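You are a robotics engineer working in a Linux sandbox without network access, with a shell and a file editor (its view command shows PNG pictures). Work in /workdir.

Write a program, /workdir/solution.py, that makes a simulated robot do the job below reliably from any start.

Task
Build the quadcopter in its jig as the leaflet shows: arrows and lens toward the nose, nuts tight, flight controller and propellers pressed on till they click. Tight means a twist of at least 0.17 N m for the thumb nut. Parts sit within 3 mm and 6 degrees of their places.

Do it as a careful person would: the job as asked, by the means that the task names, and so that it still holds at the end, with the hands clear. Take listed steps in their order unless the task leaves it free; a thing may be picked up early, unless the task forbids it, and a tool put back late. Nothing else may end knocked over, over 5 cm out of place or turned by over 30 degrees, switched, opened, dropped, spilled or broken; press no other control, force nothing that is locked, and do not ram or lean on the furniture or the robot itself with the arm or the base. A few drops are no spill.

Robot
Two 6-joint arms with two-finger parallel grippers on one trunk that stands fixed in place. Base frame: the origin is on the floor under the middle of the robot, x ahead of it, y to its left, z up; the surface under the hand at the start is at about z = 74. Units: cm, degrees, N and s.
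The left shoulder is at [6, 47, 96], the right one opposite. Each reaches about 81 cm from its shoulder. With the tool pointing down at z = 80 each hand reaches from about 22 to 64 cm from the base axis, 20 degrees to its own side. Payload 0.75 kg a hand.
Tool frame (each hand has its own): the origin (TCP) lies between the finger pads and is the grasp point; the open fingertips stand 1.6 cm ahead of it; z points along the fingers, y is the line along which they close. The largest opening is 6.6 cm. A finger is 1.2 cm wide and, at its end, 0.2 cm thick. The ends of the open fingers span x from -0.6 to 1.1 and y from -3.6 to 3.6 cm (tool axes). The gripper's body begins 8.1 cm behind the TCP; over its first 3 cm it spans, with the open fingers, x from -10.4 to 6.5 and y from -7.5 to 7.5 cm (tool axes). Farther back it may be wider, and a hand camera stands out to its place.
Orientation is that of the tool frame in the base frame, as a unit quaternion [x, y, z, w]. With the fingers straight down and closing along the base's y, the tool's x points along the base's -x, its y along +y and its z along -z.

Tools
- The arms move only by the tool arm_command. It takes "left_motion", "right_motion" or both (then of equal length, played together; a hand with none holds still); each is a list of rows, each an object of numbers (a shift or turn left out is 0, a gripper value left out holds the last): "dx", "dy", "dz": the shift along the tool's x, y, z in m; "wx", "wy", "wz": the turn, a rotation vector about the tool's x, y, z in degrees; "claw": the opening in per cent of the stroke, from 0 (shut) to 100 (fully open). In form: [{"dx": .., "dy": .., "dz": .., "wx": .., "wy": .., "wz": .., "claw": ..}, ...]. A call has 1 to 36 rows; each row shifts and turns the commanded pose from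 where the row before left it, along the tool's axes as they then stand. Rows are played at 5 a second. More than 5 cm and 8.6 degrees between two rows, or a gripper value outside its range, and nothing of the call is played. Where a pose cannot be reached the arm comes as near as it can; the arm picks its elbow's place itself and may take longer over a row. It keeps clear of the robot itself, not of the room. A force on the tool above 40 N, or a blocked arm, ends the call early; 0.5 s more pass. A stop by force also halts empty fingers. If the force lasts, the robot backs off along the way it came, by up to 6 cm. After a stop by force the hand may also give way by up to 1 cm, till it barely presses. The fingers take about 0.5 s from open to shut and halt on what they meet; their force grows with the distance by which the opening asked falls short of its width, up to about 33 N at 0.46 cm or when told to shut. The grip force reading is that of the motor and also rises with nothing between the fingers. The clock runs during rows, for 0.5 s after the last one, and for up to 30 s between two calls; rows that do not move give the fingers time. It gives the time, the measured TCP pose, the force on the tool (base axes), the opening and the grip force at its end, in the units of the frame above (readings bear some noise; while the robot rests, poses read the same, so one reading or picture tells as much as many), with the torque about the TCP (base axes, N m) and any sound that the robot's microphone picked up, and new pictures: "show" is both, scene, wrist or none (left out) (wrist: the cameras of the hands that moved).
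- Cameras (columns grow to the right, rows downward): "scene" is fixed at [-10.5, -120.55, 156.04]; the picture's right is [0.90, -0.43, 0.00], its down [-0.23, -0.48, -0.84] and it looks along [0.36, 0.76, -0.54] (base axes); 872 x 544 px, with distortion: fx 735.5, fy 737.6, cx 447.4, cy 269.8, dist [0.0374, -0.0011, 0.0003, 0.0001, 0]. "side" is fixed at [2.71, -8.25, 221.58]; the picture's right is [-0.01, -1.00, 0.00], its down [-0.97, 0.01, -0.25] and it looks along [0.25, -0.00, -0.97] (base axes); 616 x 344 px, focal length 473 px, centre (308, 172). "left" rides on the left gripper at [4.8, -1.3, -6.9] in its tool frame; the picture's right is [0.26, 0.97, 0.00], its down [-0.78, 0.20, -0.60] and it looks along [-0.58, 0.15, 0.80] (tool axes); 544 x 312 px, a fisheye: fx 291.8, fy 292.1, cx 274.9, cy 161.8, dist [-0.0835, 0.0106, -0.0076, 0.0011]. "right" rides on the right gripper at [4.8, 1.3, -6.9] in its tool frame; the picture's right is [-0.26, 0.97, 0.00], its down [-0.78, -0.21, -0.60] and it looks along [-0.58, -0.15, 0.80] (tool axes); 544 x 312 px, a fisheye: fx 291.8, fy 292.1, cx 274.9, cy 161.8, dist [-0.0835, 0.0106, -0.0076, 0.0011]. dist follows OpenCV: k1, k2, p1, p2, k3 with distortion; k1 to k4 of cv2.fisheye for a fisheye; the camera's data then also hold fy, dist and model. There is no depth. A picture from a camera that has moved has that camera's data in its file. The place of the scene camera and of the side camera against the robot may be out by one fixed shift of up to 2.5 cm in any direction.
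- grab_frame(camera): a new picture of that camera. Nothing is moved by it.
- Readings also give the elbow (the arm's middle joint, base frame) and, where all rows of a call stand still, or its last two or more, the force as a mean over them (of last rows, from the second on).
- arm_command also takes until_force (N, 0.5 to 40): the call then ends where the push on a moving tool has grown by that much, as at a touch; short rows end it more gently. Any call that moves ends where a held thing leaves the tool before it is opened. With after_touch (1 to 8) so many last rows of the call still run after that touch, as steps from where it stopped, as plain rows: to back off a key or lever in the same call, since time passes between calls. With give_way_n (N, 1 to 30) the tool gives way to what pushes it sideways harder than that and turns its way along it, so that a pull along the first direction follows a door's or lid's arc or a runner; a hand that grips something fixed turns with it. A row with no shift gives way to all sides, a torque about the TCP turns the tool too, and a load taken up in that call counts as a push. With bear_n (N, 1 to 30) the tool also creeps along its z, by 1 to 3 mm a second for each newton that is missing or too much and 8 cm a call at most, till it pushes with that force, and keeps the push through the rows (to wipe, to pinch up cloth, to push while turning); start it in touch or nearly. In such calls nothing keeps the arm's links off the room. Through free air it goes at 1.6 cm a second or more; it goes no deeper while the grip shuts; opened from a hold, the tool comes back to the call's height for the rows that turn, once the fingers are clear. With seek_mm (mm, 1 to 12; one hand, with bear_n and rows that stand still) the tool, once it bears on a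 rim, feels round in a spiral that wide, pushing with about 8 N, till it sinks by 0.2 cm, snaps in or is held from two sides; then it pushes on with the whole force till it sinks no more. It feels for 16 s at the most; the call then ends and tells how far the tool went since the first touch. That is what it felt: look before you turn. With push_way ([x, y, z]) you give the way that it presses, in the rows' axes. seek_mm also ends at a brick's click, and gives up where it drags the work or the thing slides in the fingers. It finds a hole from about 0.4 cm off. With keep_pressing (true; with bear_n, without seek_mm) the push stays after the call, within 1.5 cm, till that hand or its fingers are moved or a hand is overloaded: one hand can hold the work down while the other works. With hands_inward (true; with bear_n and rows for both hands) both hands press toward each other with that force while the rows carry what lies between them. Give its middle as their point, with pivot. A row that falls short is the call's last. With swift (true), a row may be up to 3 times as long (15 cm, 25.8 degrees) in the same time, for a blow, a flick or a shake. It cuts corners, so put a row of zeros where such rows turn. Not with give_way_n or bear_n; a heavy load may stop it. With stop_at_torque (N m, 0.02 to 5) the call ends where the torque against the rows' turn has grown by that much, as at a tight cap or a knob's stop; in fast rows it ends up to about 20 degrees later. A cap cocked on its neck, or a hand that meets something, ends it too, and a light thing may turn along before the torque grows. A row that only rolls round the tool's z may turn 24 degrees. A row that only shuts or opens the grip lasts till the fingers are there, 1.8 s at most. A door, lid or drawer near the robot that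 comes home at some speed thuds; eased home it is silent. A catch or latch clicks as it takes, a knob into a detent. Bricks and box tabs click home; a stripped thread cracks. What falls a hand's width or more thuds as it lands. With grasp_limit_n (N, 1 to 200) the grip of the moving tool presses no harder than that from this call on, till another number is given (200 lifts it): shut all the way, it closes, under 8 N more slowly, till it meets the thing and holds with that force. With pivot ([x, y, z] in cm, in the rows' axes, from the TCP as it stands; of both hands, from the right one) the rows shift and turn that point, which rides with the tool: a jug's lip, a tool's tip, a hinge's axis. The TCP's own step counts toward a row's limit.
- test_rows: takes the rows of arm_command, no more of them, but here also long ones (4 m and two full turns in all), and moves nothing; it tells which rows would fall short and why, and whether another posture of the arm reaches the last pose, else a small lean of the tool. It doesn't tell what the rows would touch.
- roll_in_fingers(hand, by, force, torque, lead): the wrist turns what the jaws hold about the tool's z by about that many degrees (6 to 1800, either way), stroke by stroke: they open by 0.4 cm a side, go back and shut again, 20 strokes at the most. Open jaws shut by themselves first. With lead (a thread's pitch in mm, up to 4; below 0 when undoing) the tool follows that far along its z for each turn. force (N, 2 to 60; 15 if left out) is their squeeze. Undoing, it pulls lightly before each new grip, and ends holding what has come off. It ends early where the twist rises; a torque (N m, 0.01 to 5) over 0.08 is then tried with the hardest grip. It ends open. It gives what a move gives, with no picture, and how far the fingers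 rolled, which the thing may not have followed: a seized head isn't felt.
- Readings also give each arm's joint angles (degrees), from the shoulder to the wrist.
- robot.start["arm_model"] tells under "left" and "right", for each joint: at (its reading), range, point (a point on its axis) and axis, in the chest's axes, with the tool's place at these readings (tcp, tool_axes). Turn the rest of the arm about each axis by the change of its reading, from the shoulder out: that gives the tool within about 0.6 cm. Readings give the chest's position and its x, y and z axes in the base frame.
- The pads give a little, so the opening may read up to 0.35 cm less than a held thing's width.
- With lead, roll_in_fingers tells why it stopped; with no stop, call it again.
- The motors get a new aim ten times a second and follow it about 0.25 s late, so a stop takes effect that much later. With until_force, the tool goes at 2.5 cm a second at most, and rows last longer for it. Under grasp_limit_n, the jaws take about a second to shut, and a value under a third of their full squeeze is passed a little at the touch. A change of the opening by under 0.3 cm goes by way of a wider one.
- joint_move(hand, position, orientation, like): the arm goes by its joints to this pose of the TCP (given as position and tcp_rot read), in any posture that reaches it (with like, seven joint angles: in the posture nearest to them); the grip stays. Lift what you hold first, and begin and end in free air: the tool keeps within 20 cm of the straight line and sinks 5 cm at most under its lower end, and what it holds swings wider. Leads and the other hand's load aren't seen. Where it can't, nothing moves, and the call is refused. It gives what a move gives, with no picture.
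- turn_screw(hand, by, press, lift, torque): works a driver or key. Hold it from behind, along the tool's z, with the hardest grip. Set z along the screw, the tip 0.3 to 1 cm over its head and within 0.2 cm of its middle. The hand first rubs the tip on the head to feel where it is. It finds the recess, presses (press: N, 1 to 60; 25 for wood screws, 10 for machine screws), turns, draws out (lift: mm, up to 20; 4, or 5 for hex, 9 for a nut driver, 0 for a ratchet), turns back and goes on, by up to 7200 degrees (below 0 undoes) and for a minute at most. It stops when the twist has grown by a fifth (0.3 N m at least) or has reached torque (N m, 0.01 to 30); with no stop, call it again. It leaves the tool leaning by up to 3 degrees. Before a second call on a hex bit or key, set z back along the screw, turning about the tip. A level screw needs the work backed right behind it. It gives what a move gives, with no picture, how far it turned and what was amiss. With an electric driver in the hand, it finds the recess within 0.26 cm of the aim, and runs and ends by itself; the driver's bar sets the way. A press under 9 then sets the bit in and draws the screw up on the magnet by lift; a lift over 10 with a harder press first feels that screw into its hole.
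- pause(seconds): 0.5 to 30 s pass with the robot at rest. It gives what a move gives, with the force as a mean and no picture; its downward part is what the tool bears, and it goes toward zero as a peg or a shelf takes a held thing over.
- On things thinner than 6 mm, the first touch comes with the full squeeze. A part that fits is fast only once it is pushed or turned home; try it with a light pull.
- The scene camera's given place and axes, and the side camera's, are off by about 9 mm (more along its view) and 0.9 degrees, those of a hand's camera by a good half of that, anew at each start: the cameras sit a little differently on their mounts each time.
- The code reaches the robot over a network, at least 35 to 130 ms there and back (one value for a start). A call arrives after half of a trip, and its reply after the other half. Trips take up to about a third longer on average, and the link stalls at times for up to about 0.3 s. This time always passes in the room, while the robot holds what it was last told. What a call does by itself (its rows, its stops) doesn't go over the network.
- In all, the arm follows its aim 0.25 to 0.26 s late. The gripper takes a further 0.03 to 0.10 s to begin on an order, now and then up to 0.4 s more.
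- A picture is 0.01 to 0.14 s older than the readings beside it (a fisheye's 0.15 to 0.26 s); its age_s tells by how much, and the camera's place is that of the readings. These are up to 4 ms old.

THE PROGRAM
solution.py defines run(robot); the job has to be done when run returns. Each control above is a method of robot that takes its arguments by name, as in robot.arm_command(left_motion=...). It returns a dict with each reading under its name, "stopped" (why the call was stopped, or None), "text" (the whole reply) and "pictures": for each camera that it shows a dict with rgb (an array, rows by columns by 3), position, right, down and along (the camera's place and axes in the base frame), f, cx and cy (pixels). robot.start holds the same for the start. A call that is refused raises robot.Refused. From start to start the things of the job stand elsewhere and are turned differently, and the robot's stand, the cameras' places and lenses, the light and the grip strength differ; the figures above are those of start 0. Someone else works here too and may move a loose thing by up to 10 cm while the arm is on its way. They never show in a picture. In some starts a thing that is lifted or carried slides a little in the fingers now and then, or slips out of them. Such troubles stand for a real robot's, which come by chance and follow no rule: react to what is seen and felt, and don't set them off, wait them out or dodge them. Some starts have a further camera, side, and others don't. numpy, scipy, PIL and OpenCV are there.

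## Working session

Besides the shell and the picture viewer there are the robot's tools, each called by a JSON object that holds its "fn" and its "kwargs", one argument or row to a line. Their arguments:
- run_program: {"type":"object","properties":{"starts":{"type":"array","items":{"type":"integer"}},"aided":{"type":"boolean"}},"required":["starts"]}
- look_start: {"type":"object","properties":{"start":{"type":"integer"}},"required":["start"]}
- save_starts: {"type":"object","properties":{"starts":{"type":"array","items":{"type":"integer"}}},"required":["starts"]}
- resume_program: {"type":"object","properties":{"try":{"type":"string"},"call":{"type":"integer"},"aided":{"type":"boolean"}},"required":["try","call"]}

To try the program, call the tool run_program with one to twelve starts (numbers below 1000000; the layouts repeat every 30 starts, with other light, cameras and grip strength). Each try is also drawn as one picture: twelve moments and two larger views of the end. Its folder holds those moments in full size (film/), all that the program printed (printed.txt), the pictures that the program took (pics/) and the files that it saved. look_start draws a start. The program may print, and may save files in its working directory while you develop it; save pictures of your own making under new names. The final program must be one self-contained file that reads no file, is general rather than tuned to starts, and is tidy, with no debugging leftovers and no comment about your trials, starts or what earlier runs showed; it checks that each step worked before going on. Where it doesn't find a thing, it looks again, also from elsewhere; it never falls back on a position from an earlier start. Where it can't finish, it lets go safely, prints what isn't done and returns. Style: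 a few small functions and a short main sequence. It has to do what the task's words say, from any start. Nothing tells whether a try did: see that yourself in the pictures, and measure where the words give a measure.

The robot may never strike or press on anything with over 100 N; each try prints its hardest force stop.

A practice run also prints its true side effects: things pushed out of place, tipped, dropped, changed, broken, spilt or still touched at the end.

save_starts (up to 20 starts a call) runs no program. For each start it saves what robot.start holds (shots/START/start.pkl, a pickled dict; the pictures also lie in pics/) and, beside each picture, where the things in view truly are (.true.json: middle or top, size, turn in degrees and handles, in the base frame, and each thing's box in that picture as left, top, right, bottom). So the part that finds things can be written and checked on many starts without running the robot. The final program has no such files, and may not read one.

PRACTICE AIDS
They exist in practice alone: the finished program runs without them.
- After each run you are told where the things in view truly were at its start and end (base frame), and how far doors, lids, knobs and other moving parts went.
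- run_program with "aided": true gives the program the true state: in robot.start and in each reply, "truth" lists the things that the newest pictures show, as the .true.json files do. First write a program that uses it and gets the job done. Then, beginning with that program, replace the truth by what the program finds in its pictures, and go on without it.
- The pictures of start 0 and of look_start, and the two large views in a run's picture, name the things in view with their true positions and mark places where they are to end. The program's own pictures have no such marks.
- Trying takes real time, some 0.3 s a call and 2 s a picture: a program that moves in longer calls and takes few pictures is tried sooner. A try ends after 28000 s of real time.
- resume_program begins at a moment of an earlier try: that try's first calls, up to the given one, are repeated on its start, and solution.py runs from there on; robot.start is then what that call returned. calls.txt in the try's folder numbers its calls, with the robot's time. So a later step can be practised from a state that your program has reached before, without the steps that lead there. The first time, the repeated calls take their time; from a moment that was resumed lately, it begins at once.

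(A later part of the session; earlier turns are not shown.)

```bash
cd /workdir; cat src/g_survey.py src/h_parts.py
```

```text
# ---------------------------------------------------------------- learning the arms' errors and the table

UNEXPLORED = (Model(box(20, 95, -75, 75, 0, 7, 'table'),
                    Solid([(x, y, z) for x, z in ((60, 0), (70, 30), (95, 30), (95, 0)) for y in (-45, 45)], 'white')),
              flat(0, 0, TABLE))
SURVEY = [(33, -5), (33, 22), (33, 46), (50, 56), (50, 34), (50, 10), (67, -3), (67, 22), (67, 45)]


class Kind:
    """How things of one kind lie about: their rests, the point they stand on and the doubt in their pose."""

    def __init__(self, yaws, doubt=(0.3, 0.3, 0.15, 1, 1, 6), rests=(np.eye(4),), foot=(0, 0, 0), step=1):
        self.yaws, self.doubt, self.rests, self.foot, self.step = yaws, np.diag(np.square(doubt)), rests, foot, step


ANY_YAW, SQUARE = range(0, 360, 8), range(-16, 17, 2)
KINDS = dict(
    jig=Kind(SQUARE), leaflet=Kind(SQUARE, (0.5, 0.5, 0.1, 0.3, 2, 2), step=3), rack=Kind(SQUARE, step=2), rail=Kind(SQUARE, step=2),
    arm=Kind(range(0, 360, 4), (0.3, 0.3, 0.6, 6, 4, 3), [pose((0, 0, 0.6), rot('y', -4.5))], (MOTOR, 0, 0)),
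    propeller=Kind(range(0, 180, 4), (0.3, 0.3, 0.15, 3, 4, 3), step=2),
    board=Kind(ANY_YAW), controller=Kind(ANY_YAW), camera=Kind(ANY_YAW, (0.3, 0.3, 0.15, 1, 1, 12)), plate=Kind(range(0, 90, 6)),
    spacer=Kind([0], (0.3, 0.3, 0.15, 1, 1, 0.01)), nut=Kind([0], (0.3, 0.3, 0.15, 1, 1, 0.01)))


class Thing:
    def __init__(self, name, T):
        self.name, self.model, self.T = name, MODELS[name], T
        self.kind = name.split()[-1]
        self.doubt, self.fixed, self.mounted = KINDS[self.kind].doubt, name in ('jig', 'leaflet', 'rack', 'rail'), name == 'jig'

    @property
    def body(self):
        return self.model, self.T


class Bench:
    """The two hands and all that is known to be on the table."""

    def __init__(self, robot):
        self.hands = [Hand(robot, side) for side in ('left', 'right')]
        self.jig, self.things, self.filled, self.bare = None, [], [], None

    def bodies(self, *without):
        return [thing.body for thing in self.things if thing not in without] or [UNEXPLORED]

    def go(self, hand, goal, opening=None):
        """Takes a hand to a posture, with the other one out of the way."""
        other = self.hands[hand is self.hands[0]]
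        if not other.parked:
            self.park(other)
        self.travel(hand, goal, opening)

    def travel(self, hand, goal, opening=None):
        points = gripper_points(OPEN if opening is not None else hand.opening)
        if hand.load:
            points = np.r_[points, move(hand.held, surface(hand.load.model, 0.7))]
        hand.follow(route(hand, goal, self.bodies(hand.load), points), opening=opening)
        hand.jump(hand.aim)
        hand.parked = False

    def park(self, hand):
        self.travel(hand, np.array([35 if hand.side == 'left' else -35, -15, 110, 0, 70, 0.0]))
        hand.parked = True

    def clear_viewpoints(self, hand, point, *args, **options):
        points, bodies = gripper_points(OPEN), self.bodies()
        return [item for item in viewpoints(hand, point, *args, **options)
                if clearance(move(hand.pose(item[0]), points), bodies) > 2]

    def look_at(self, hand, point, distance):
        """A picture of a point from about this distance, as steep and as soon as can be had."""
        options = self.clear_viewpoints(hand, point, distance * np.array([1, 1.2, 1.5]), leans=(10, 25, 40, 50))
        if options:
            self.go(hand, min(options, key=lambda o: abs(o[0] - hand.q).max() / 6 + o[1] + o[2] / 2)[0], OPEN)
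            return hand.look()


def calibrate(bench):
    """Finds the errors of both arms, and the jig's place, that explain all sightings of the jig."""
    def residuals(x):
        jig, found = inv(flat(x[0], x[1], TABLE, x[2])), []
        for hand, errors in zip(bench.hands, x[3:].reshape(2, -1) * ERROR_DOUBT):
            hand.errors = errors
            found += [weight @ to_vector(jig @ hand.camera_at(raw) @ seen) for raw, seen, weight in hand.sightings]
        return np.concatenate([x[3:], *found])

    start = np.r_[bench.jig.T[:2, 3], yaw_of(bench.jig.T), *(hand.errors / ERROR_DOUBT for hand in bench.hands)]
    x = least_squares(residuals, start, loss='soft_l1', f_scale=3, max_nfev=25, ftol=1e-4).x
    bench.jig.T = flat(x[0], x[1], TABLE, x[2])
    residuals(x)


def sight_jig(bench, hand, view):
    """Looks for the jig in a picture and, if it is there, notes how it lies to the camera."""
    def guesses():
        if bench.jig:
            yield bench.jig.T
        for _, T in Mosaic([view]).search(MODELS['jig'], np.eye(4), range(-12, 13, 4), np.ones(CELLS), 2, step=3):
            yield T

    for T in guesses():
        for reach, spread in ((36, 2.5), (14, 1.0), (6, 0.5)):
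            fit = Fit(view, [(MODELS['jig'], T)], T, spread * np.array([1, 1, 1, 2, 2, 2]), reach=reach)
            T = fit.T
        if fit.score > 0.45 and fit.count > 150:
            bench.jig = bench.jig or Thing('jig', T)
            doubt = 4 * fit.doubt + np.diag(np.array([0.03, 0.03, 0.03, 0.06, 0.06, 0.06]) ** 2)
            hand.sightings.append((view.raw, inv(view.T) @ T, np.linalg.cholesky(inv(doubt)).T))
            return True
    return False


def learn_arm(bench, hand):
    """Views the jig from many postures to learn where the hand truly is; gives the pictures."""
    views, way = [], np.sign(SHOULDERS[hand.side][1])
    for y in (0, -10, 10):
        middle = bench.jig.T[:3, 3] if bench.jig else np.array([48, 4 * way, TABLE])
        views.append(bench.look_at(hand, middle + (0, way * y, 0), 34))
        if sight_jig(bench, hand, views[-1]):
            break
    else:
        raise Unfinished('the jig was not found')
    calibrate(bench)
    options = bench.clear_viewpoints(hand, bench.jig.T[:3, 3], (22, 30, 42), (10, 30, 50), (-35, 0, 35), range(-150, 151, 60))
    postures, chosen = np.array([q for q, _, _ in options]), [hand.q]
    for _ in range(9):
        apart = norm((postures[:, None] - chosen) / (20, 15, 25, 30, 30, 130), axis=2).min(1)
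        chosen.append(postures[apart.argmax()])
    for q in sorted(chosen[1:], key=lambda q: q[5] * np.sign(-hand.q[5] or 1)):
        bench.go(hand, q, OPEN)
        views.append(hand.look())
        if sight_jig(bench, hand, views[-1]):
            calibrate(bench)
    if len(hand.sightings) < 5:
        raise Unfinished('the jig was not seen well enough')
    return views


# ---------------------------------------------------------------- finding the parts

FIXTURES = ['leaflet', 'rack', 'rail']
PARTS = (['orange arm', 'silver arm', 'orange propeller', 'white propeller'] * 2 + ['spacer', 'nut'] * 4
         + ['power board', 'flight controller', 'camera', 'top plate'])
VIEW_DOUBT = np.diag(np.array([0.15, 0.15, 0.1, 0.2, 0.2, 0.3]) ** 2)


def observe(thing, view, others, reach=10, least=0.35):
    """Corrects a thing's pose from a picture that shows it; gives the fit."""
    fit = Fit(view, [thing.body], thing.T, thing.doubt + VIEW_DOUBT, others, reach, spacing=2.0)
    if fit.score > least and fit.count > 20:
        thing.T, thing.doubt = fit.T, 3 * fit.doubt
    return fit


def confirm(thing, views, others):
    """Fits a thing to the pictures that show it best and tells how well they bear it out."""
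    corners = move(thing.T, surface(thing.model, thing.model.radii.max() / 3))
    corners = corners[corners[:, 2] < TABLE + 8]

    def worth(view):
        way = view.T[:3, 3] - corners.mean(0)
        return view.sees(view.pixels(corners)).mean() ** 2 * unit(way)[2] / norm(way)

    best = [view for view in sorted(views, key=worth)[-4:] if worth(view) > 0.003][::-1]
    scores = sorted(observe(thing, view, others).score for view in best)
    return np.mean(scores[-2:]) if scores else 0.0


def candidates(mosaic, name, allowed, count):
    """Places where the mosaic may show a thing of this name, as (score, thing)."""
    kind = KINDS[name.split()[-1]]
    for rest in kind.rests:
        for score, T in mosaic.search(MODELS[name], rest, kind.yaws, allowed, count, kind.step):
            yield score, Thing(name, lifted(T, min(mosaic.ground[cells_of(move(T, kind.foot))], 1.3)))


def identify(bench, mosaic, views, names, allowed):
    """Finds the things named in some pictures, and adds them to the bench."""
    taken, missing, found = mosaic.ground > 1.5, list(names), []
    ranked = [(score * confirm(thing, views, bench.bodies()) ** 2, thing) for name in dict.fromkeys(names)
              for score, thing in candidates(mosaic, name, allowed & ~taken, 2 * names.count(name) + 1)]
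    for merit, thing in sorted(ranked, key=lambda item: -item[0]):
        area = plan_of(*thing.body)[1] >= 0
        thing.merit = merit,  #D
        if merit > 0.12 and thing.name in missing and taken[area].mean() < 0.3:
            taken |= area
            missing.remove(thing.name)
            found.append(thing)
        else:  #D
            bench.rejected.append(thing)  #D
    for thing in found:
        mosaic.explain(*thing.body)
    bench.things += found
    return missing
```

```bash
cd /workdir; cat src/i_grips.py src/k_job.py
```

```text
# ---------------------------------------------------------------- choosing a grip

class Hold:
    """Where the fingers may take a part: between which heights, how wide it is there, and from which sides.

    Only a fine hold will do for mounting it.
    """

    def __init__(self, tip, top, width, azimuths, x=0.0, slides=(0,), leans=(0,), cost=0.0, fine=True):
        self.tip, self.top, self.width, self.x, self.cost, self.fine = tip, top, width, x, cost, fine
        self.ways = list(itertools.product(azimuths, TILTS, leans, slides))

    def tool(self, azimuth, tilt, lean, slide):
        """The tool's pose in the part's frame."""
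        R = rot('x', lean) @ rot('y', 180 - tilt)
        lowest = min((R @ (x, y, FINGERTIP))[2] for x in (-0.08, 0.88) for y in (-self.width / 2, self.width / 2))
        pad = R @ (PAD_MIDDLE, 0, FINGERTIP - (self.top - self.tip) / 2)
        return flat(self.x, 0, 0, azimuth) @ pose((slide - pad[0], -pad[1], self.tip - lowest), R)


FINGERTIP, PAD_MIDDLE = 1.65, 0.28
ALL_ROUND, ACROSS, LEANS = range(0, 360, 15), (0, 180), (9, -9, 16, -16, 23, -23)
TILTS = (0, 7, -7, 13, -13, 19, -19, 24, -24, 29, -29, 34, -34, 39, -39, 43, 46)
ON_TABLE = dict(arm=pose((0, 0, 0.3), rot('y', -6.75)))
HOLDS = dict(
    arm=[Hold(0.05, 0.5, 1.4, ACROSS, x=0.3), Hold(0.05, 0.5, 1.4, ACROSS, x=-1.1, cost=2),
         Hold(0.7, 2.27, 2.74, ALL_ROUND, x=MOTOR, fine=False)],
    board=[Hold(0.38, 1.15, 3.7, ACROSS, slides=(0, 0.9, -0.9)), Hold(0.38, 1.15, 3.7, (90, 270), cost=2)],
    controller=[Hold(0.25, 1.2, 3.6, (0, 90, 180, 270), slides=(0, 0.8, -0.8))],
    camera=[Hold(1.45, 2.8, 2.4, ACROSS), Hold(1.2, 2.8, 2.4, ACROSS, leans=LEANS, cost=3, fine=False)],
    spacer=[Hold(1.4, 2.6, 1.28, ALL_ROUND)],
    plate=[Hold(0.38, 1.17, 2.48, ALL_ROUND)],
    nut=[Hold(0.35, 1.5, 2.16, ALL_ROUND)],
    propeller=[Hold(0.25, 1.33, 1.58, ACROSS), Hold(0.88, 1.33, 1.58, ACROSS, cost=4, fine=False),
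               Hold(0.25, 1.33, 1.58, ACROSS, leans=LEANS, cost=3, fine=False)])


class Grip:
    """A hand's hold on a part; tool is the tool's pose in the part's frame."""

    def __init__(self, hand, hold, azimuth, tilt, lean, slide):
        self.hand, self.width, self.fine = hand, hold.width, hold.fine
        self.tool, self.cost = hold.tool(azimuth, tilt, lean, slide), hold.cost + abs(tilt) / 6 + abs(lean) / 3 + abs(slide)


def grips_of(bench, kind):
    return [Grip(hand, hold, *how) for hand in bench.hands for hold in HOLDS[kind] for how in hold.ways]


def finger_room(tool, width, bodies):
    """The room beside a part of this width for each finger; 0 where the hand doesn't fit."""
    if clearance(move(tool, BODY), bodies, 1.0) < 0.9:
        return 0.0
    for gap in (1.0, 0.7, 0.45, 0.25):
        points = [move(lifted(tool, 0.15 + up), gripper_points(width + 2 * way)[:len(FINGERS)] + (shift, 0, 0))
                  for up, way, shift in ((0, gap, gap / 3), (0, gap, -gap / 3), (0, 0, 0), (1, gap, 0))]
        if clearance(np.concatenate(points), bodies, 0.3) > 0.02:
            return gap
    return 0.0


class Holding:
    """What each grip costs with a part at each of some poses, given as (cost, pose), and lifted off them."""

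    def __init__(self, grips, places, lift, bodies, usable=True):
        self.grips, self.poses, self.bodies = grips, np.array([T for _, T in places]), bodies
        self.costs, self.checked, self.rooms = np.full((len(places), len(grips)), np.inf), set(), {}
        for hand in {grip.hand for grip in grips}:
            own = np.flatnonzero(np.array([grip.hand is hand for grip in grips]) & usable)
            for batch in np.array_split(own, len(own) * len(places) // 30000 + 1) if len(own) else ():
                tools = self.poses[:, None] @ np.array([grips[k].tool for k in batch])
                self.costs[:, batch] = np.maximum(hand.strain(tools), hand.strain(lifted(tools, lift)))
        self.costs += np.array([cost for cost, _ in places])[:, None] + [grip.cost / 2 for grip in grips]

    @property
    def least(self):
        return self.costs.min(0)

    def final(self, k, place=None):
        """Whether a grip's cost allows for the room around the part yet; from now on it does."""
        place = self.costs[:, k].argmin() if place is None else place
        if (place, k) in self.checked:
            return True
        tool, width = self.poses[place] @ self.grips[k].tool, self.grips[k].width
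        key = width, (tool + 1e-6).round(2).tobytes()
        if key not in self.rooms:
            self.rooms[key] = finger_room(tool, width, self.bodies)
        self.costs[place, k] += 3 * (1 - self.rooms[key]) ** 2 if self.rooms[key] else np.inf
        self.checked.add((place, k))
        return False


def plan_direct(sources, targets):
    """The cheapest way from one of the sources to one of the targets: cost, both their numbers, grip and goal."""
    while True:
        starts, ends = (np.array([holding.least for holding in holdings]) for holdings in (sources, targets))
        totals = starts.min(0) + ends.min(0)
        k = totals.argmin()
        i, j = starts[:, k].argmin(), ends[:, k].argmin()
        if totals[k] == np.inf or (sources[i].final(k) and targets[j].final(k)):
            return totals[k], i, j, sources[i].grips[k], targets[j].poses[targets[j].costs[:, k].argmin()]


def plan_relay(source, target, spots):
    """The cheapest spot to set a part down on for a new grip: cost, the first grip and that spot."""
    legs = []
    for end in (source, target):
        usable = np.flatnonzero(end.least < np.inf)
        if not len(usable) or not spots:
            return np.inf, None, None
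        legs.append((end, usable, Holding([end.grips[k] for k in usable], spots, 4, source.bodies)))
    while True:
        costs = [middle.costs + end.least[usable] for end, usable, middle in legs]
        totals = costs[0].min(1) + costs[1].min(1)
        spot = totals.argmin()
        chosen = [cost[spot].argmin() for cost in costs]
        if totals[spot] == np.inf or all(end.final(usable[k]) and middle.final(k, spot) for (end, usable, middle), k in zip(legs, chosen)):
            return totals[spot], legs[0][2].grips[chosen[0]], spots[spot][1]


def free_spots(bench, thing):
    """Poses on the bare table or the jig's board with room for a part, as (cost, pose)."""
    ground = np.max([plan_of(*body)[0] for body in bench.bodies(thing)], axis=0)
    inside = cv2.erode(bench.bare.astype(np.uint8), np.ones((9, 9))) > 0
    rest, spots = ON_TABLE.get(thing.kind, np.eye(4)), []
    outline = move(rest, surface(thing.model, 0.6))
    for level in (0, BOARD):
        room = cv2.distanceTransform((inside & (abs(ground - level) < 0.02)).astype(np.uint8), cv2.DIST_L2, 3) * CELL
        places = cell_centres()[::10, ::10][room[::10, ::10] > 1.2]
        places = places[norm(places - bench.jig.T[:2, 3], axis=1) < 38]
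        for yaw in range(0, 360, 15) if len(KINDS[thing.kind].yaws) > 1 else [0]:
            least = room[cells_of(places[:, None] + (outline @ rot('z', yaw).T)[:, :2])].min(1)
            spots += [(0.3 * max(3 - near, 0) ** 2 + level + norm(place - bench.jig.T[:2, 3]) / 40,
                       flat(*place, TABLE + level, yaw) @ rest) for place, near in zip(places, least) if near > 0.7]
    return spots


# ---------------------------------------------------------------- the places of the parts

class Seat:
    """A part's place in the jig. The part meets its guide at entry above that, and slides travel down it."""

    def __init__(self, name, x, y, z, yaw=0, entry=None, travel=None, turns=(0,), carrier=None):
        self.name, self.T, self.turns, self.carrier = name, flat(x, y, z, yaw), turns, carrier
        self.entry = entry or POST_TOP - z
        self.travel = travel or self.entry

    def goals(self, jig):
        unlike_leaflet = 9 if 'propeller' in self.name else 0
        return [(unlike_leaflet * (turn % 180 > 0), jig @ self.T @ flat(0, 0, 0, turn)) for turn in self.turns]


# In the leaflet's order. A part that sits on a carrier clicks onto it.
STEPS = [
    [Seat('silver arm' if a == b else 'orange arm', POST * a, POST * b, DECK, np.degrees(np.arctan2(b, a))) for a, b in CORNERS],
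    [Seat('power board', 0, 0, DECK + 0.5)],
    [Seat('flight controller', 0, 0, DECK + 1.65, entry=0.4, carrier='board')],
    [Seat('camera', -5.215, 0, DECK, entry=1.0)],
    [Seat('spacer', POST * a, POST * b, DECK + 0.75, turns=ALL_ROUND) for a, b in CORNERS],
    [Seat('top plate', 0, 0, DECK + 3.35, turns=(0, 90, 180, 270))],
    [Seat('nut', POST * a, POST * b, DECK + 3.6, travel=0.24, turns=ALL_ROUND) for a, b in CORNERS],
    [Seat('white propeller' if a == b else 'orange propeller', 9 * a, 9 * b, DECK + 2.27, -45 * a * b, entry=1.11,
          turns=ALL_ROUND, carrier='arm') for a, b in CORNERS]]
SEATS = [seat for step in STEPS for seat in step]


# ---------------------------------------------------------------- the job

def loose(bench, name=None):
    return [thing for thing in bench.things if not (thing.fixed or thing.mounted) and name in (None, thing.name)]


def taking(bench, grips, thing):
    return Holding(grips, [(0, thing.T)], 3, bench.bodies(thing))


def seating(bench, grips, seat):
    return Holding(grips, seat.goals(bench.jig.T), seat.entry + 1.5, bench.bodies(*loose(bench)), [grip.fine for grip in grips])


def relay(bench, things, seat):
    """Moves one of some parts to a free spot from which it can go straight to a seat."""
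    grips = grips_of(bench, things[0].kind)
    target = seating(bench, grips, seat)
    plans = [(*plan_relay(taking(bench, grips, thing), target, free_spots(bench, thing)), thing) for thing in things]
    cost, grip, spot, thing = min(plans, key=lambda plan: plan[0])
    if cost == np.inf:
        raise Unfinished(f'no way was found to bring a {thing.name} to its place')
    print('  relay', thing.name, thing.T[:2, 3].round(1), round(cost, 1), grip.hand.side, round(tilt_of(grip.tool)), to_vector(spot).round(1))  #D
    pick(bench, thing, grip)
    set_down(bench, grip.hand, spot)


def in_the_way(bench, thing, grip, goal):
    """The loose parts that a part, or the hand on it, would meet at its goal."""
    points = np.r_[move(goal, surface(thing.model, 0.7)), move(goal @ grip.tool, gripper_points(grip.width + 1))]
    return [other for other in loose(bench) if other is not thing and clearance(points, [other.body], 1, 0) < 0.5]


def advance(bench, seats):
    """Makes the next move toward filling some seats."""
    grips, plans = grips_of(bench, seats[0].name.split()[-1]), []
    for name in dict.fromkeys(seat.name for seat in seats):
        things, own = loose(bench, name), [seat for seat in seats if seat.name == name]
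        cost, i, j, grip, goal = plan_direct([taking(bench, grips, thing) for thing in things],
                                             [seating(bench, grips, seat) for seat in own])
        plans.append((cost, things[i], own[j], grip, goal))
    cost, thing, seat, grip, goal = min(plans, key=lambda plan: plan[0])
    if cost == np.inf:
        return relay(bench, loose(bench, seat.name), seat)
    for other in in_the_way(bench, thing, grip, goal):
        return relay(bench, [other], next(place for place in SEATS if place.name == other.name))
    print('  mount', thing.name, thing.T[:2, 3].round(1), round(cost, 1), grip.hand.side, round(tilt_of(grip.tool)), to_vector(inv(bench.jig.T) @ goal).round(1))  #D
    pick(bench, thing, grip)
    mount(bench, grip.hand, seat, goal)
```

```bash
cd /workdir; cat src/j_moves.py
```

```text
# ---------------------------------------------------------------- picking up and setting down

HELD_DOUBT = np.array([0.12, 0.05, 0.12, 1.0, 2.5, 1.0])


def distance(A, B, model):
    """The most that any point of a model moves between two poses."""
    corners = model.ends[:, 0]
    return norm(move(A, corners) - move(B, corners), axis=1).max()


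def see_load(bench, hand, view, fresh=False):
    """Finds how a fresh load lies in the fingers, or whether one has slid since; gives how far it has."""
    thing, tool = hand.load, view.T @ inv(hand.camera)
    pads, fits = tool @ pose((PAD_MIDDLE, 0, 1.1)), []
    for scale, reach, handicap in ((0.01, 2, 0.2 * fresh), (1, 12, 0.1), (4, 36, 0.16)):
        fit = Fit(view, [(thing.model, tool @ hand.held)], pads, scale * HELD_DOUBT, bench.bodies(thing), reach, 2.0)
        fits.append((fit.score - handicap, fit))
        if scale == 1 and max(fits[0][1].score, fit.score) > 0.55:
            break
    merit, fit = max(fits, key=lambda item: item[0])
    print('    load', [round(f.score, 2) for _, f in fits], fit.count, to_vector(inv(pads) @ fit.T).round(2))  #D
    before = hand.held
    if merit > 0.2:
        hand.held = inv(tool) @ fit.T @ inv(pads) @ tool @ hand.held
    thing.T = tool @ hand.held
    return distance(before, hand.held, thing.model)


def see_thing(bench, hand, thing, reach):
    before = thing.T  #D
    fit = observe(thing, hand.look(), bench.bodies(thing), reach)
    print('    see', thing.name, round(fit.score, 2), fit.count, to_vector(inv(before) @ thing.T).round(2))  #D
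    return fit.score


def pick(bench, thing, grip):
    """Takes a thing with a grip, looking at it on the way in."""
    hand, planned = grip.hand, thing.T
    above = (hand.reach(lifted(backed(planned @ grip.tool, back), up)) for back, up in ((6, 0), (4, 0), (2, 2), (0, 3)))
    bench.go(hand, next(q for q in above if q is not None), OPEN)
    thing.doubt = KINDS[thing.kind].doubt
    if see_thing(bench, hand, thing, 24) < 0.35:
        raise Lost(thing, 'is not where it was')
    room = finger_room(thing.T @ grip.tool, grip.width, bench.bodies(thing))
    if not room or hand.reach(thing.T @ grip.tool) is None:
        raise Mishap(f'the {thing.name} needs another grip')
    hand.line(lifted(thing.T @ grip.tool, 2.0), opening=grip.width + 2 * max(room - 0.15, 0.25))
    if see_thing(bench, hand, thing, 10) < 0.35:
        raise Lost(thing, 'is not under the fingers')
    hand.close_in(thing.T @ grip.tool)
    if see_thing(bench, hand, thing, 8) < 0.3:
        raise Lost(thing, 'is not between the fingers')
    held = inv(hand.T) @ thing.T
    hand.fingers(0)
    print('    opening', hand.opening, 'held', to_vector(grip.tool @ held).round(2))  #D
    if abs(hand.opening - grip.width + 0.1) > 0.35:
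        hand.fingers(grip.width + 2 * room)
        raise Lost(thing, 'was missed')
    hand.load, hand.width, hand.held = thing, grip.width, pose((0, inv(grip.tool)[1, 3] - held[1, 3], 0)) @ held
    draw_up(bench, hand)
    see_load(bench, hand, hand.look(), fresh=True)


def load_pose(hand):
    return hand.T @ hand.held


def draw_up(bench, hand):
    """Lifts the hand straight up, and its load clear of the posts."""
    x, y, z = move(inv(bench.jig.T), load_pose(hand)[:3, 3]) if hand.load else (0, 0, np.inf)
    hand.line(lifted(hand.T, max(2.5, (POST_TOP + 1 - z) * (max(abs(x), abs(y)) < 4))))


def lower(hand, goal, height):
    """Steps the load down to a height over a pose; gives how far off that it ends."""
    hand.step(lifted(goal, height) @ inv(hand.held), steady=True)
    miss = (load_pose(hand) - lifted(goal, height))[:3, 3]
    print('    lower %.2f' % height, (10 * miss).round(1), hand.reply[f'{hand.side}_contact_force'])  #D
    return miss


def descend(hand, goal, depths):
    """Lowers the load to ever greater depths under a pose for as long as it follows; gives the depth reached."""
    for depth in depths:
        lag = lower(hand, goal, -depth)[2]
        if lag > (0.26 if depth < 1 else 0.6):
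            break
    return depth - lag


def carry(bench, hand, goal, height):
    """Brings the load to a height over its goal, and looks how it lies in the fingers then."""
    for _ in range(3):
        q = hand.reach(lifted(goal, height) @ inv(hand.held))
        if q is None:
            raise Mishap(f'the {hand.load.name} lies badly in the fingers')
        bench.go(hand, q)
        view = hand.look()
        if see_load(bench, hand, view) < 0.5:
            break
    return view


def open_up(bench, hand, thing):
    """Takes back any push, and opens the fingers round a thing as far as there is room."""
    hand.relax()
    hand.fingers(hand.opening + 2 * np.clip(finger_room(hand.T, hand.opening, bench.bodies(thing)), 0.3, 0.55))


def let_go(bench, hand):
    thing, hand.load = hand.load, None
    thing.T, thing.doubt = load_pose(hand), KINDS[thing.kind].doubt
    open_up(bench, hand, thing)
    hand.line(lifted(hand.T, 3.5))
    return thing


def set_down(bench, hand, spot):
    carry(bench, hand, spot, 2.5)
    hand.step(lifted(spot, 1.0) @ inv(hand.held))
    descend(hand, spot, (-0.2, 0.15, 0.4, 0.65))
    thing = let_go(bench, hand)
    if see_thing(bench, hand, thing, 12) < 0.35:
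        raise Lost(thing, 'is not where it was put')


# ---------------------------------------------------------------- mounting a part

PLAY = dict(board=(0.08, 0.08, 0.04, 0.3, 0.3, 1), arm=(0.12, 0.12, 0.08, 0.5, 0.4, 2))
PITCH, LEAST_TWIST = 0.08, 0.17


def see_goal(bench, view, seat, goal):
    """A goal as this picture shows it: by the jig, and by the seat's carrier, since that has some play."""
    built = [thing for thing in bench.things if thing.mounted and thing.kind not in ('arm', 'propeller')]
    fit = Fit(view, [thing.body for thing in built], bench.jig.T, (0.15, 0.15, 0.1, 0.2, 0.2, 0.3), bench.bodies(*built), 8)
    print('    jig', round(fit.score, 2), fit.count, to_vector(inv(bench.jig.T) @ fit.T).round(2))  #D
    shift = fit.T @ inv(bench.jig.T) if fit.score > 0.35 else np.eye(4)
    if seat.carrier:
        carrier = min((thing for thing in bench.things if thing.mounted and thing.kind == seat.carrier),
                      key=lambda thing: norm((thing.T - goal)[:2, 3]))
        T = shift @ carrier.T
        fit = Fit(view, [(carrier.model, T)], T, PLAY[seat.carrier], bench.bodies(carrier), 14, 2.0)
        print('    carrier', round(fit.score, 2), fit.count, to_vector(inv(T) @ fit.T).round(2))  #D
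        shift = fit.T @ inv(carrier.T) if fit.score > 0.35 else shift
    return shift @ goal


def line_up(bench, hand, seat, goal, drifts):
    """Rehearses the way down just above the guide and notes the hand's drift; gives the guide's mouth as seen."""
    mouth = lifted(see_goal(bench, carry(bench, hand, goal, seat.entry + 1.4), seat, goal), seat.entry)
    for _ in range(2):
        aim = pose(-np.mean(drifts, 0)) @ mouth
        hand.step(lifted(aim, 1.4) @ inv(hand.held))
        drifts.append(lower(hand, aim, 0.35))
        view = hand.look()
        see_load(bench, hand, view)
        mouth = lifted(see_goal(bench, view, seat, goal), seat.entry)
    return mouth


def feel_mouth(hand, mouth, drift):
    """Touches the guide beside its middle. A picture errs most along its line of sight, so the mouth is moved that way."""
    aim = pose(0.3 * unit(hand.T[:3, 1] * (1, 1, 0)) - drift) @ mouth
    hand.step(lifted(aim, 0.85) @ inv(hand.held))
    depth = descend(hand, aim, (0.35, 0.6, 0.85)) + drift[2]
    sight = (load_pose(hand) - hand.T @ hand.camera)[:3, 3]
    print('   mouth lies deeper by', round(depth, 2))  #D
    return pose(-depth * np.r_[np.clip(0.7 * sight[:2] / sight[2], -0.8, 0.8), 1]) @ mouth if depth < 0.55 else mouth


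def insert(bench, hand, seat, goal):
    """Gets the load onto its guide by light touches round the mouth, and down it; gives the pose that it has reached."""
    depths = [0.37] + [depth for depth in (0.7, 1.5, 2.5, 3.5) if depth < seat.travel - 0.1] + [seat.travel + 0.3]
    drifts, hand.sounds = [np.zeros(3)], ''
    for attempt in range(48):
        if attempt % 8 == 0:
            mouth = feel_mouth(hand, line_up(bench, hand, seat, goal, drifts), np.mean(drifts, 0))
        offset = rot('z', 137.5 * attempt) @ (0.032 * attempt ** 0.5, 0, 0) - np.mean(drifts, 0) * (1, 1, 0)
        aim = pose(offset) @ mouth @ flat(0, 0, 0, 0.15 * attempt ** 0.5 * np.sin(attempt))
        hand.step(lifted(aim, 0.85) @ inv(hand.held))
        depth = descend(hand, aim, depths)
        print('   attempt', attempt, 'offset', (10 * (aim - mouth)[:2, 3]).round(1), 'depth', round(depth, 2))  #D
        if depth > max(0.13, min(0.7 * seat.travel, seat.travel - 0.15) if seat.carrier else seat.travel - 0.2):
            return lifted(aim, -seat.travel)
    raise Mishap(f'the {seat.name} does not go on')


def press_home(hand, goal):
    """Presses the load ever harder on its seat till it clicks."""
    for depth in (0.6, 0.9, 1.2, 1.6, 2.0):
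        if 'snap' in hand.sounds or 'click' in hand.sounds:
            return
        lower(hand, goal, -depth)
    raise Mishap(f'the {hand.load.name} does not click')


def arcs(bench, hand, nut, seated, tool):
    """The runs of yaws through which a hand can turn a nut clockwise, with the tool at this pose to it."""
    yaws, points = np.arange(360, -360, -6), gripper_points(HOLDS['nut'][0].width + 0.7)
    tools = np.array([seated @ flat(0, 0, 0, yaw) @ tool for yaw in yaws])
    free = np.minimum(hand.margins(tools), hand.margins(lifted(tools, 2.5))).min(-1) > 3
    for k in np.flatnonzero(free[:60]):
        free[k::60] = clearance(move(tools[k], points), bench.bodies(nut), 0.3) > 0.1
    return np.split(yaws, np.flatnonzero(~(free[1:] & free[:-1])) + 1)


def turn(hand, axis, tool, yaws):
    """Turns what the fingers hold through some yaws, following its thread; gives the twist at the end."""
    hand.follow(backward(hand.side, np.array([axis @ flat(0, 0, PITCH * yaw / 360, yaw) @ tool for yaw in yaws])))
    way = hand.T[:3, 2]
    return np.dot(hand.reply[f'{hand.side}_wrist_torque'], way) / way[2]


def start_thread(bench, hand, seated):
    """Turns a nut that has just been put on back and then forth, as far as the hand goes."""
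    axis, tool = lifted(flat(*load_pose(hand)[:3, 3], yaw_of(seated)), -0.2), inv(hand.held)
    for yaws in arcs(bench, hand, hand.load, seated, tool):
        if 0 in yaws and len(yaws) > 5:
            turn(hand, axis, tool, yaws[yaws >= 0][::-1])
            turn(hand, axis, tool, yaws)


def tighten(bench, nut, seated):
    """Screws a nut down stroke by stroke, till the twist has risen and stays up while the pads slip."""
    ways = [(hand, tool, max(arcs(bench, hand, nut, seated, tool), key=len)[:45])
            for hand in bench.hands for tool in (HOLDS['nut'][0].tool(0, tilt, 0, 0) for tilt in TILTS if abs(tilt) < 40)]
    hand, tool, yaws = max(ways, key=lambda way: np.log(len(way[2])) - tilt_of(way[1]) / 35)
    pieces, strokes, rises = np.array_split(yaws[1:], len(yaws) // 7 + 1), [], []
    print('   strokes', hand.side, round(tilt_of(tool)), yaws[0] - yaws[-1])  #D
    while len(strokes) * (yaws[0] - yaws[-1]) < 9 * 360:
        start = flat(0, 0, 0, yaws[0]) @ tool
        bench.go(hand, hand.reach(lifted(seated @ start, 2.3)), HOLDS['nut'][0].width + 1)
        nut.T, nut.doubt = flat(*nut.T[:3, 3], yaw_of(seated)), np.diag(np.square([0.1, 0.1, 0.05, 0.1, 0.1, 0.01]))
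        if see_thing(bench, hand, nut, 8) < 0.3:
            raise Lost(nut, 'has come off its post')
        axis = flat(*nut.T[:2, 3], max(nut.T[2, 3], seated[2, 3]), yaw_of(seated))
        hand.close_in(axis @ start, 0.2)
        hand.fingers(0)
        axis, twists = lifted(axis, -0.1 - PITCH * yaws[0] / 360), []
        for k, piece in enumerate(pieces):
            twists.append(turn(hand, axis, tool, piece))
            rises.append(twists[k] - np.median(strokes, 0)[k] if len(strokes) > 1 else 0)
            if tight := len(rises) > 3 and min(rises[-3:]) > 0.1 and max(rises[-3:]) > LEAST_TWIST:
                break
        print('    stroke', len(strokes), 'z %.2f' % (nut.T[2, 3] - seated[2, 3]), np.round(twists, 2), np.round(rises[-len(twists):], 2), hand.opening)  #D
        open_up(bench, hand, nut)
        hand.step(lifted(hand.T, 1.8))
        if tight:
            return hand
        strokes.append(twists)
        nut.T = lifted(nut.T, max(PITCH * (yaws[-1] - yaws[0]) / 360, seated[2, 3] - nut.T[2, 3]))
    raise Unfinished('a nut does not come tight')


def check_seat(bench, hand, thing, seat, goal):
    """Makes sure by a picture that a part sits in its place."""
    view = hand.look()
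    thing.T = seen = see_goal(bench, view, seat, goal)
    thing.doubt = np.diag(np.square([0.15, 0.15, 0.15, 1.5, 1.5, 3]))
    fit = observe(thing, view, bench.bodies(thing))
    off = to_vector(inv(seen) @ thing.T)
    print('   check', thing.name, round(fit.score, 2), fit.count, off.round(2))  #D
    if fit.score < 0.3 or norm(off[:3]) > 0.45 or norm(off[3:5]) > 6:
        raise Lost(thing, 'does not sit in its place')
    thing.T, thing.mounted = goal, True
    bench.filled.append(SEATS.index(seat))


def mount(bench, hand, seat, goal):
    """Fits the load to its seat."""
    thing = hand.load
    bench.job = hand, SEATS.index(seat), goal; checkpoint(bench, 'picked ' + thing.name)  #D
    reached = insert(bench, hand, seat, goal)
    bench.job = hand, SEATS.index(seat), goal, reached; checkpoint(bench, 'inserted ' + thing.name)  #D
    if seat.carrier:
        press_home(hand, reached)
    if thing.kind == 'nut':
        start_thread(bench, hand, goal)
    let_go(bench, hand)
    if thing.kind == 'nut':
        hand = tighten(bench, thing, goal)
    check_seat(bench, hand, thing, seat, goal)
    checkpoint(bench, 'mounted ' + thing.name)  #D
```

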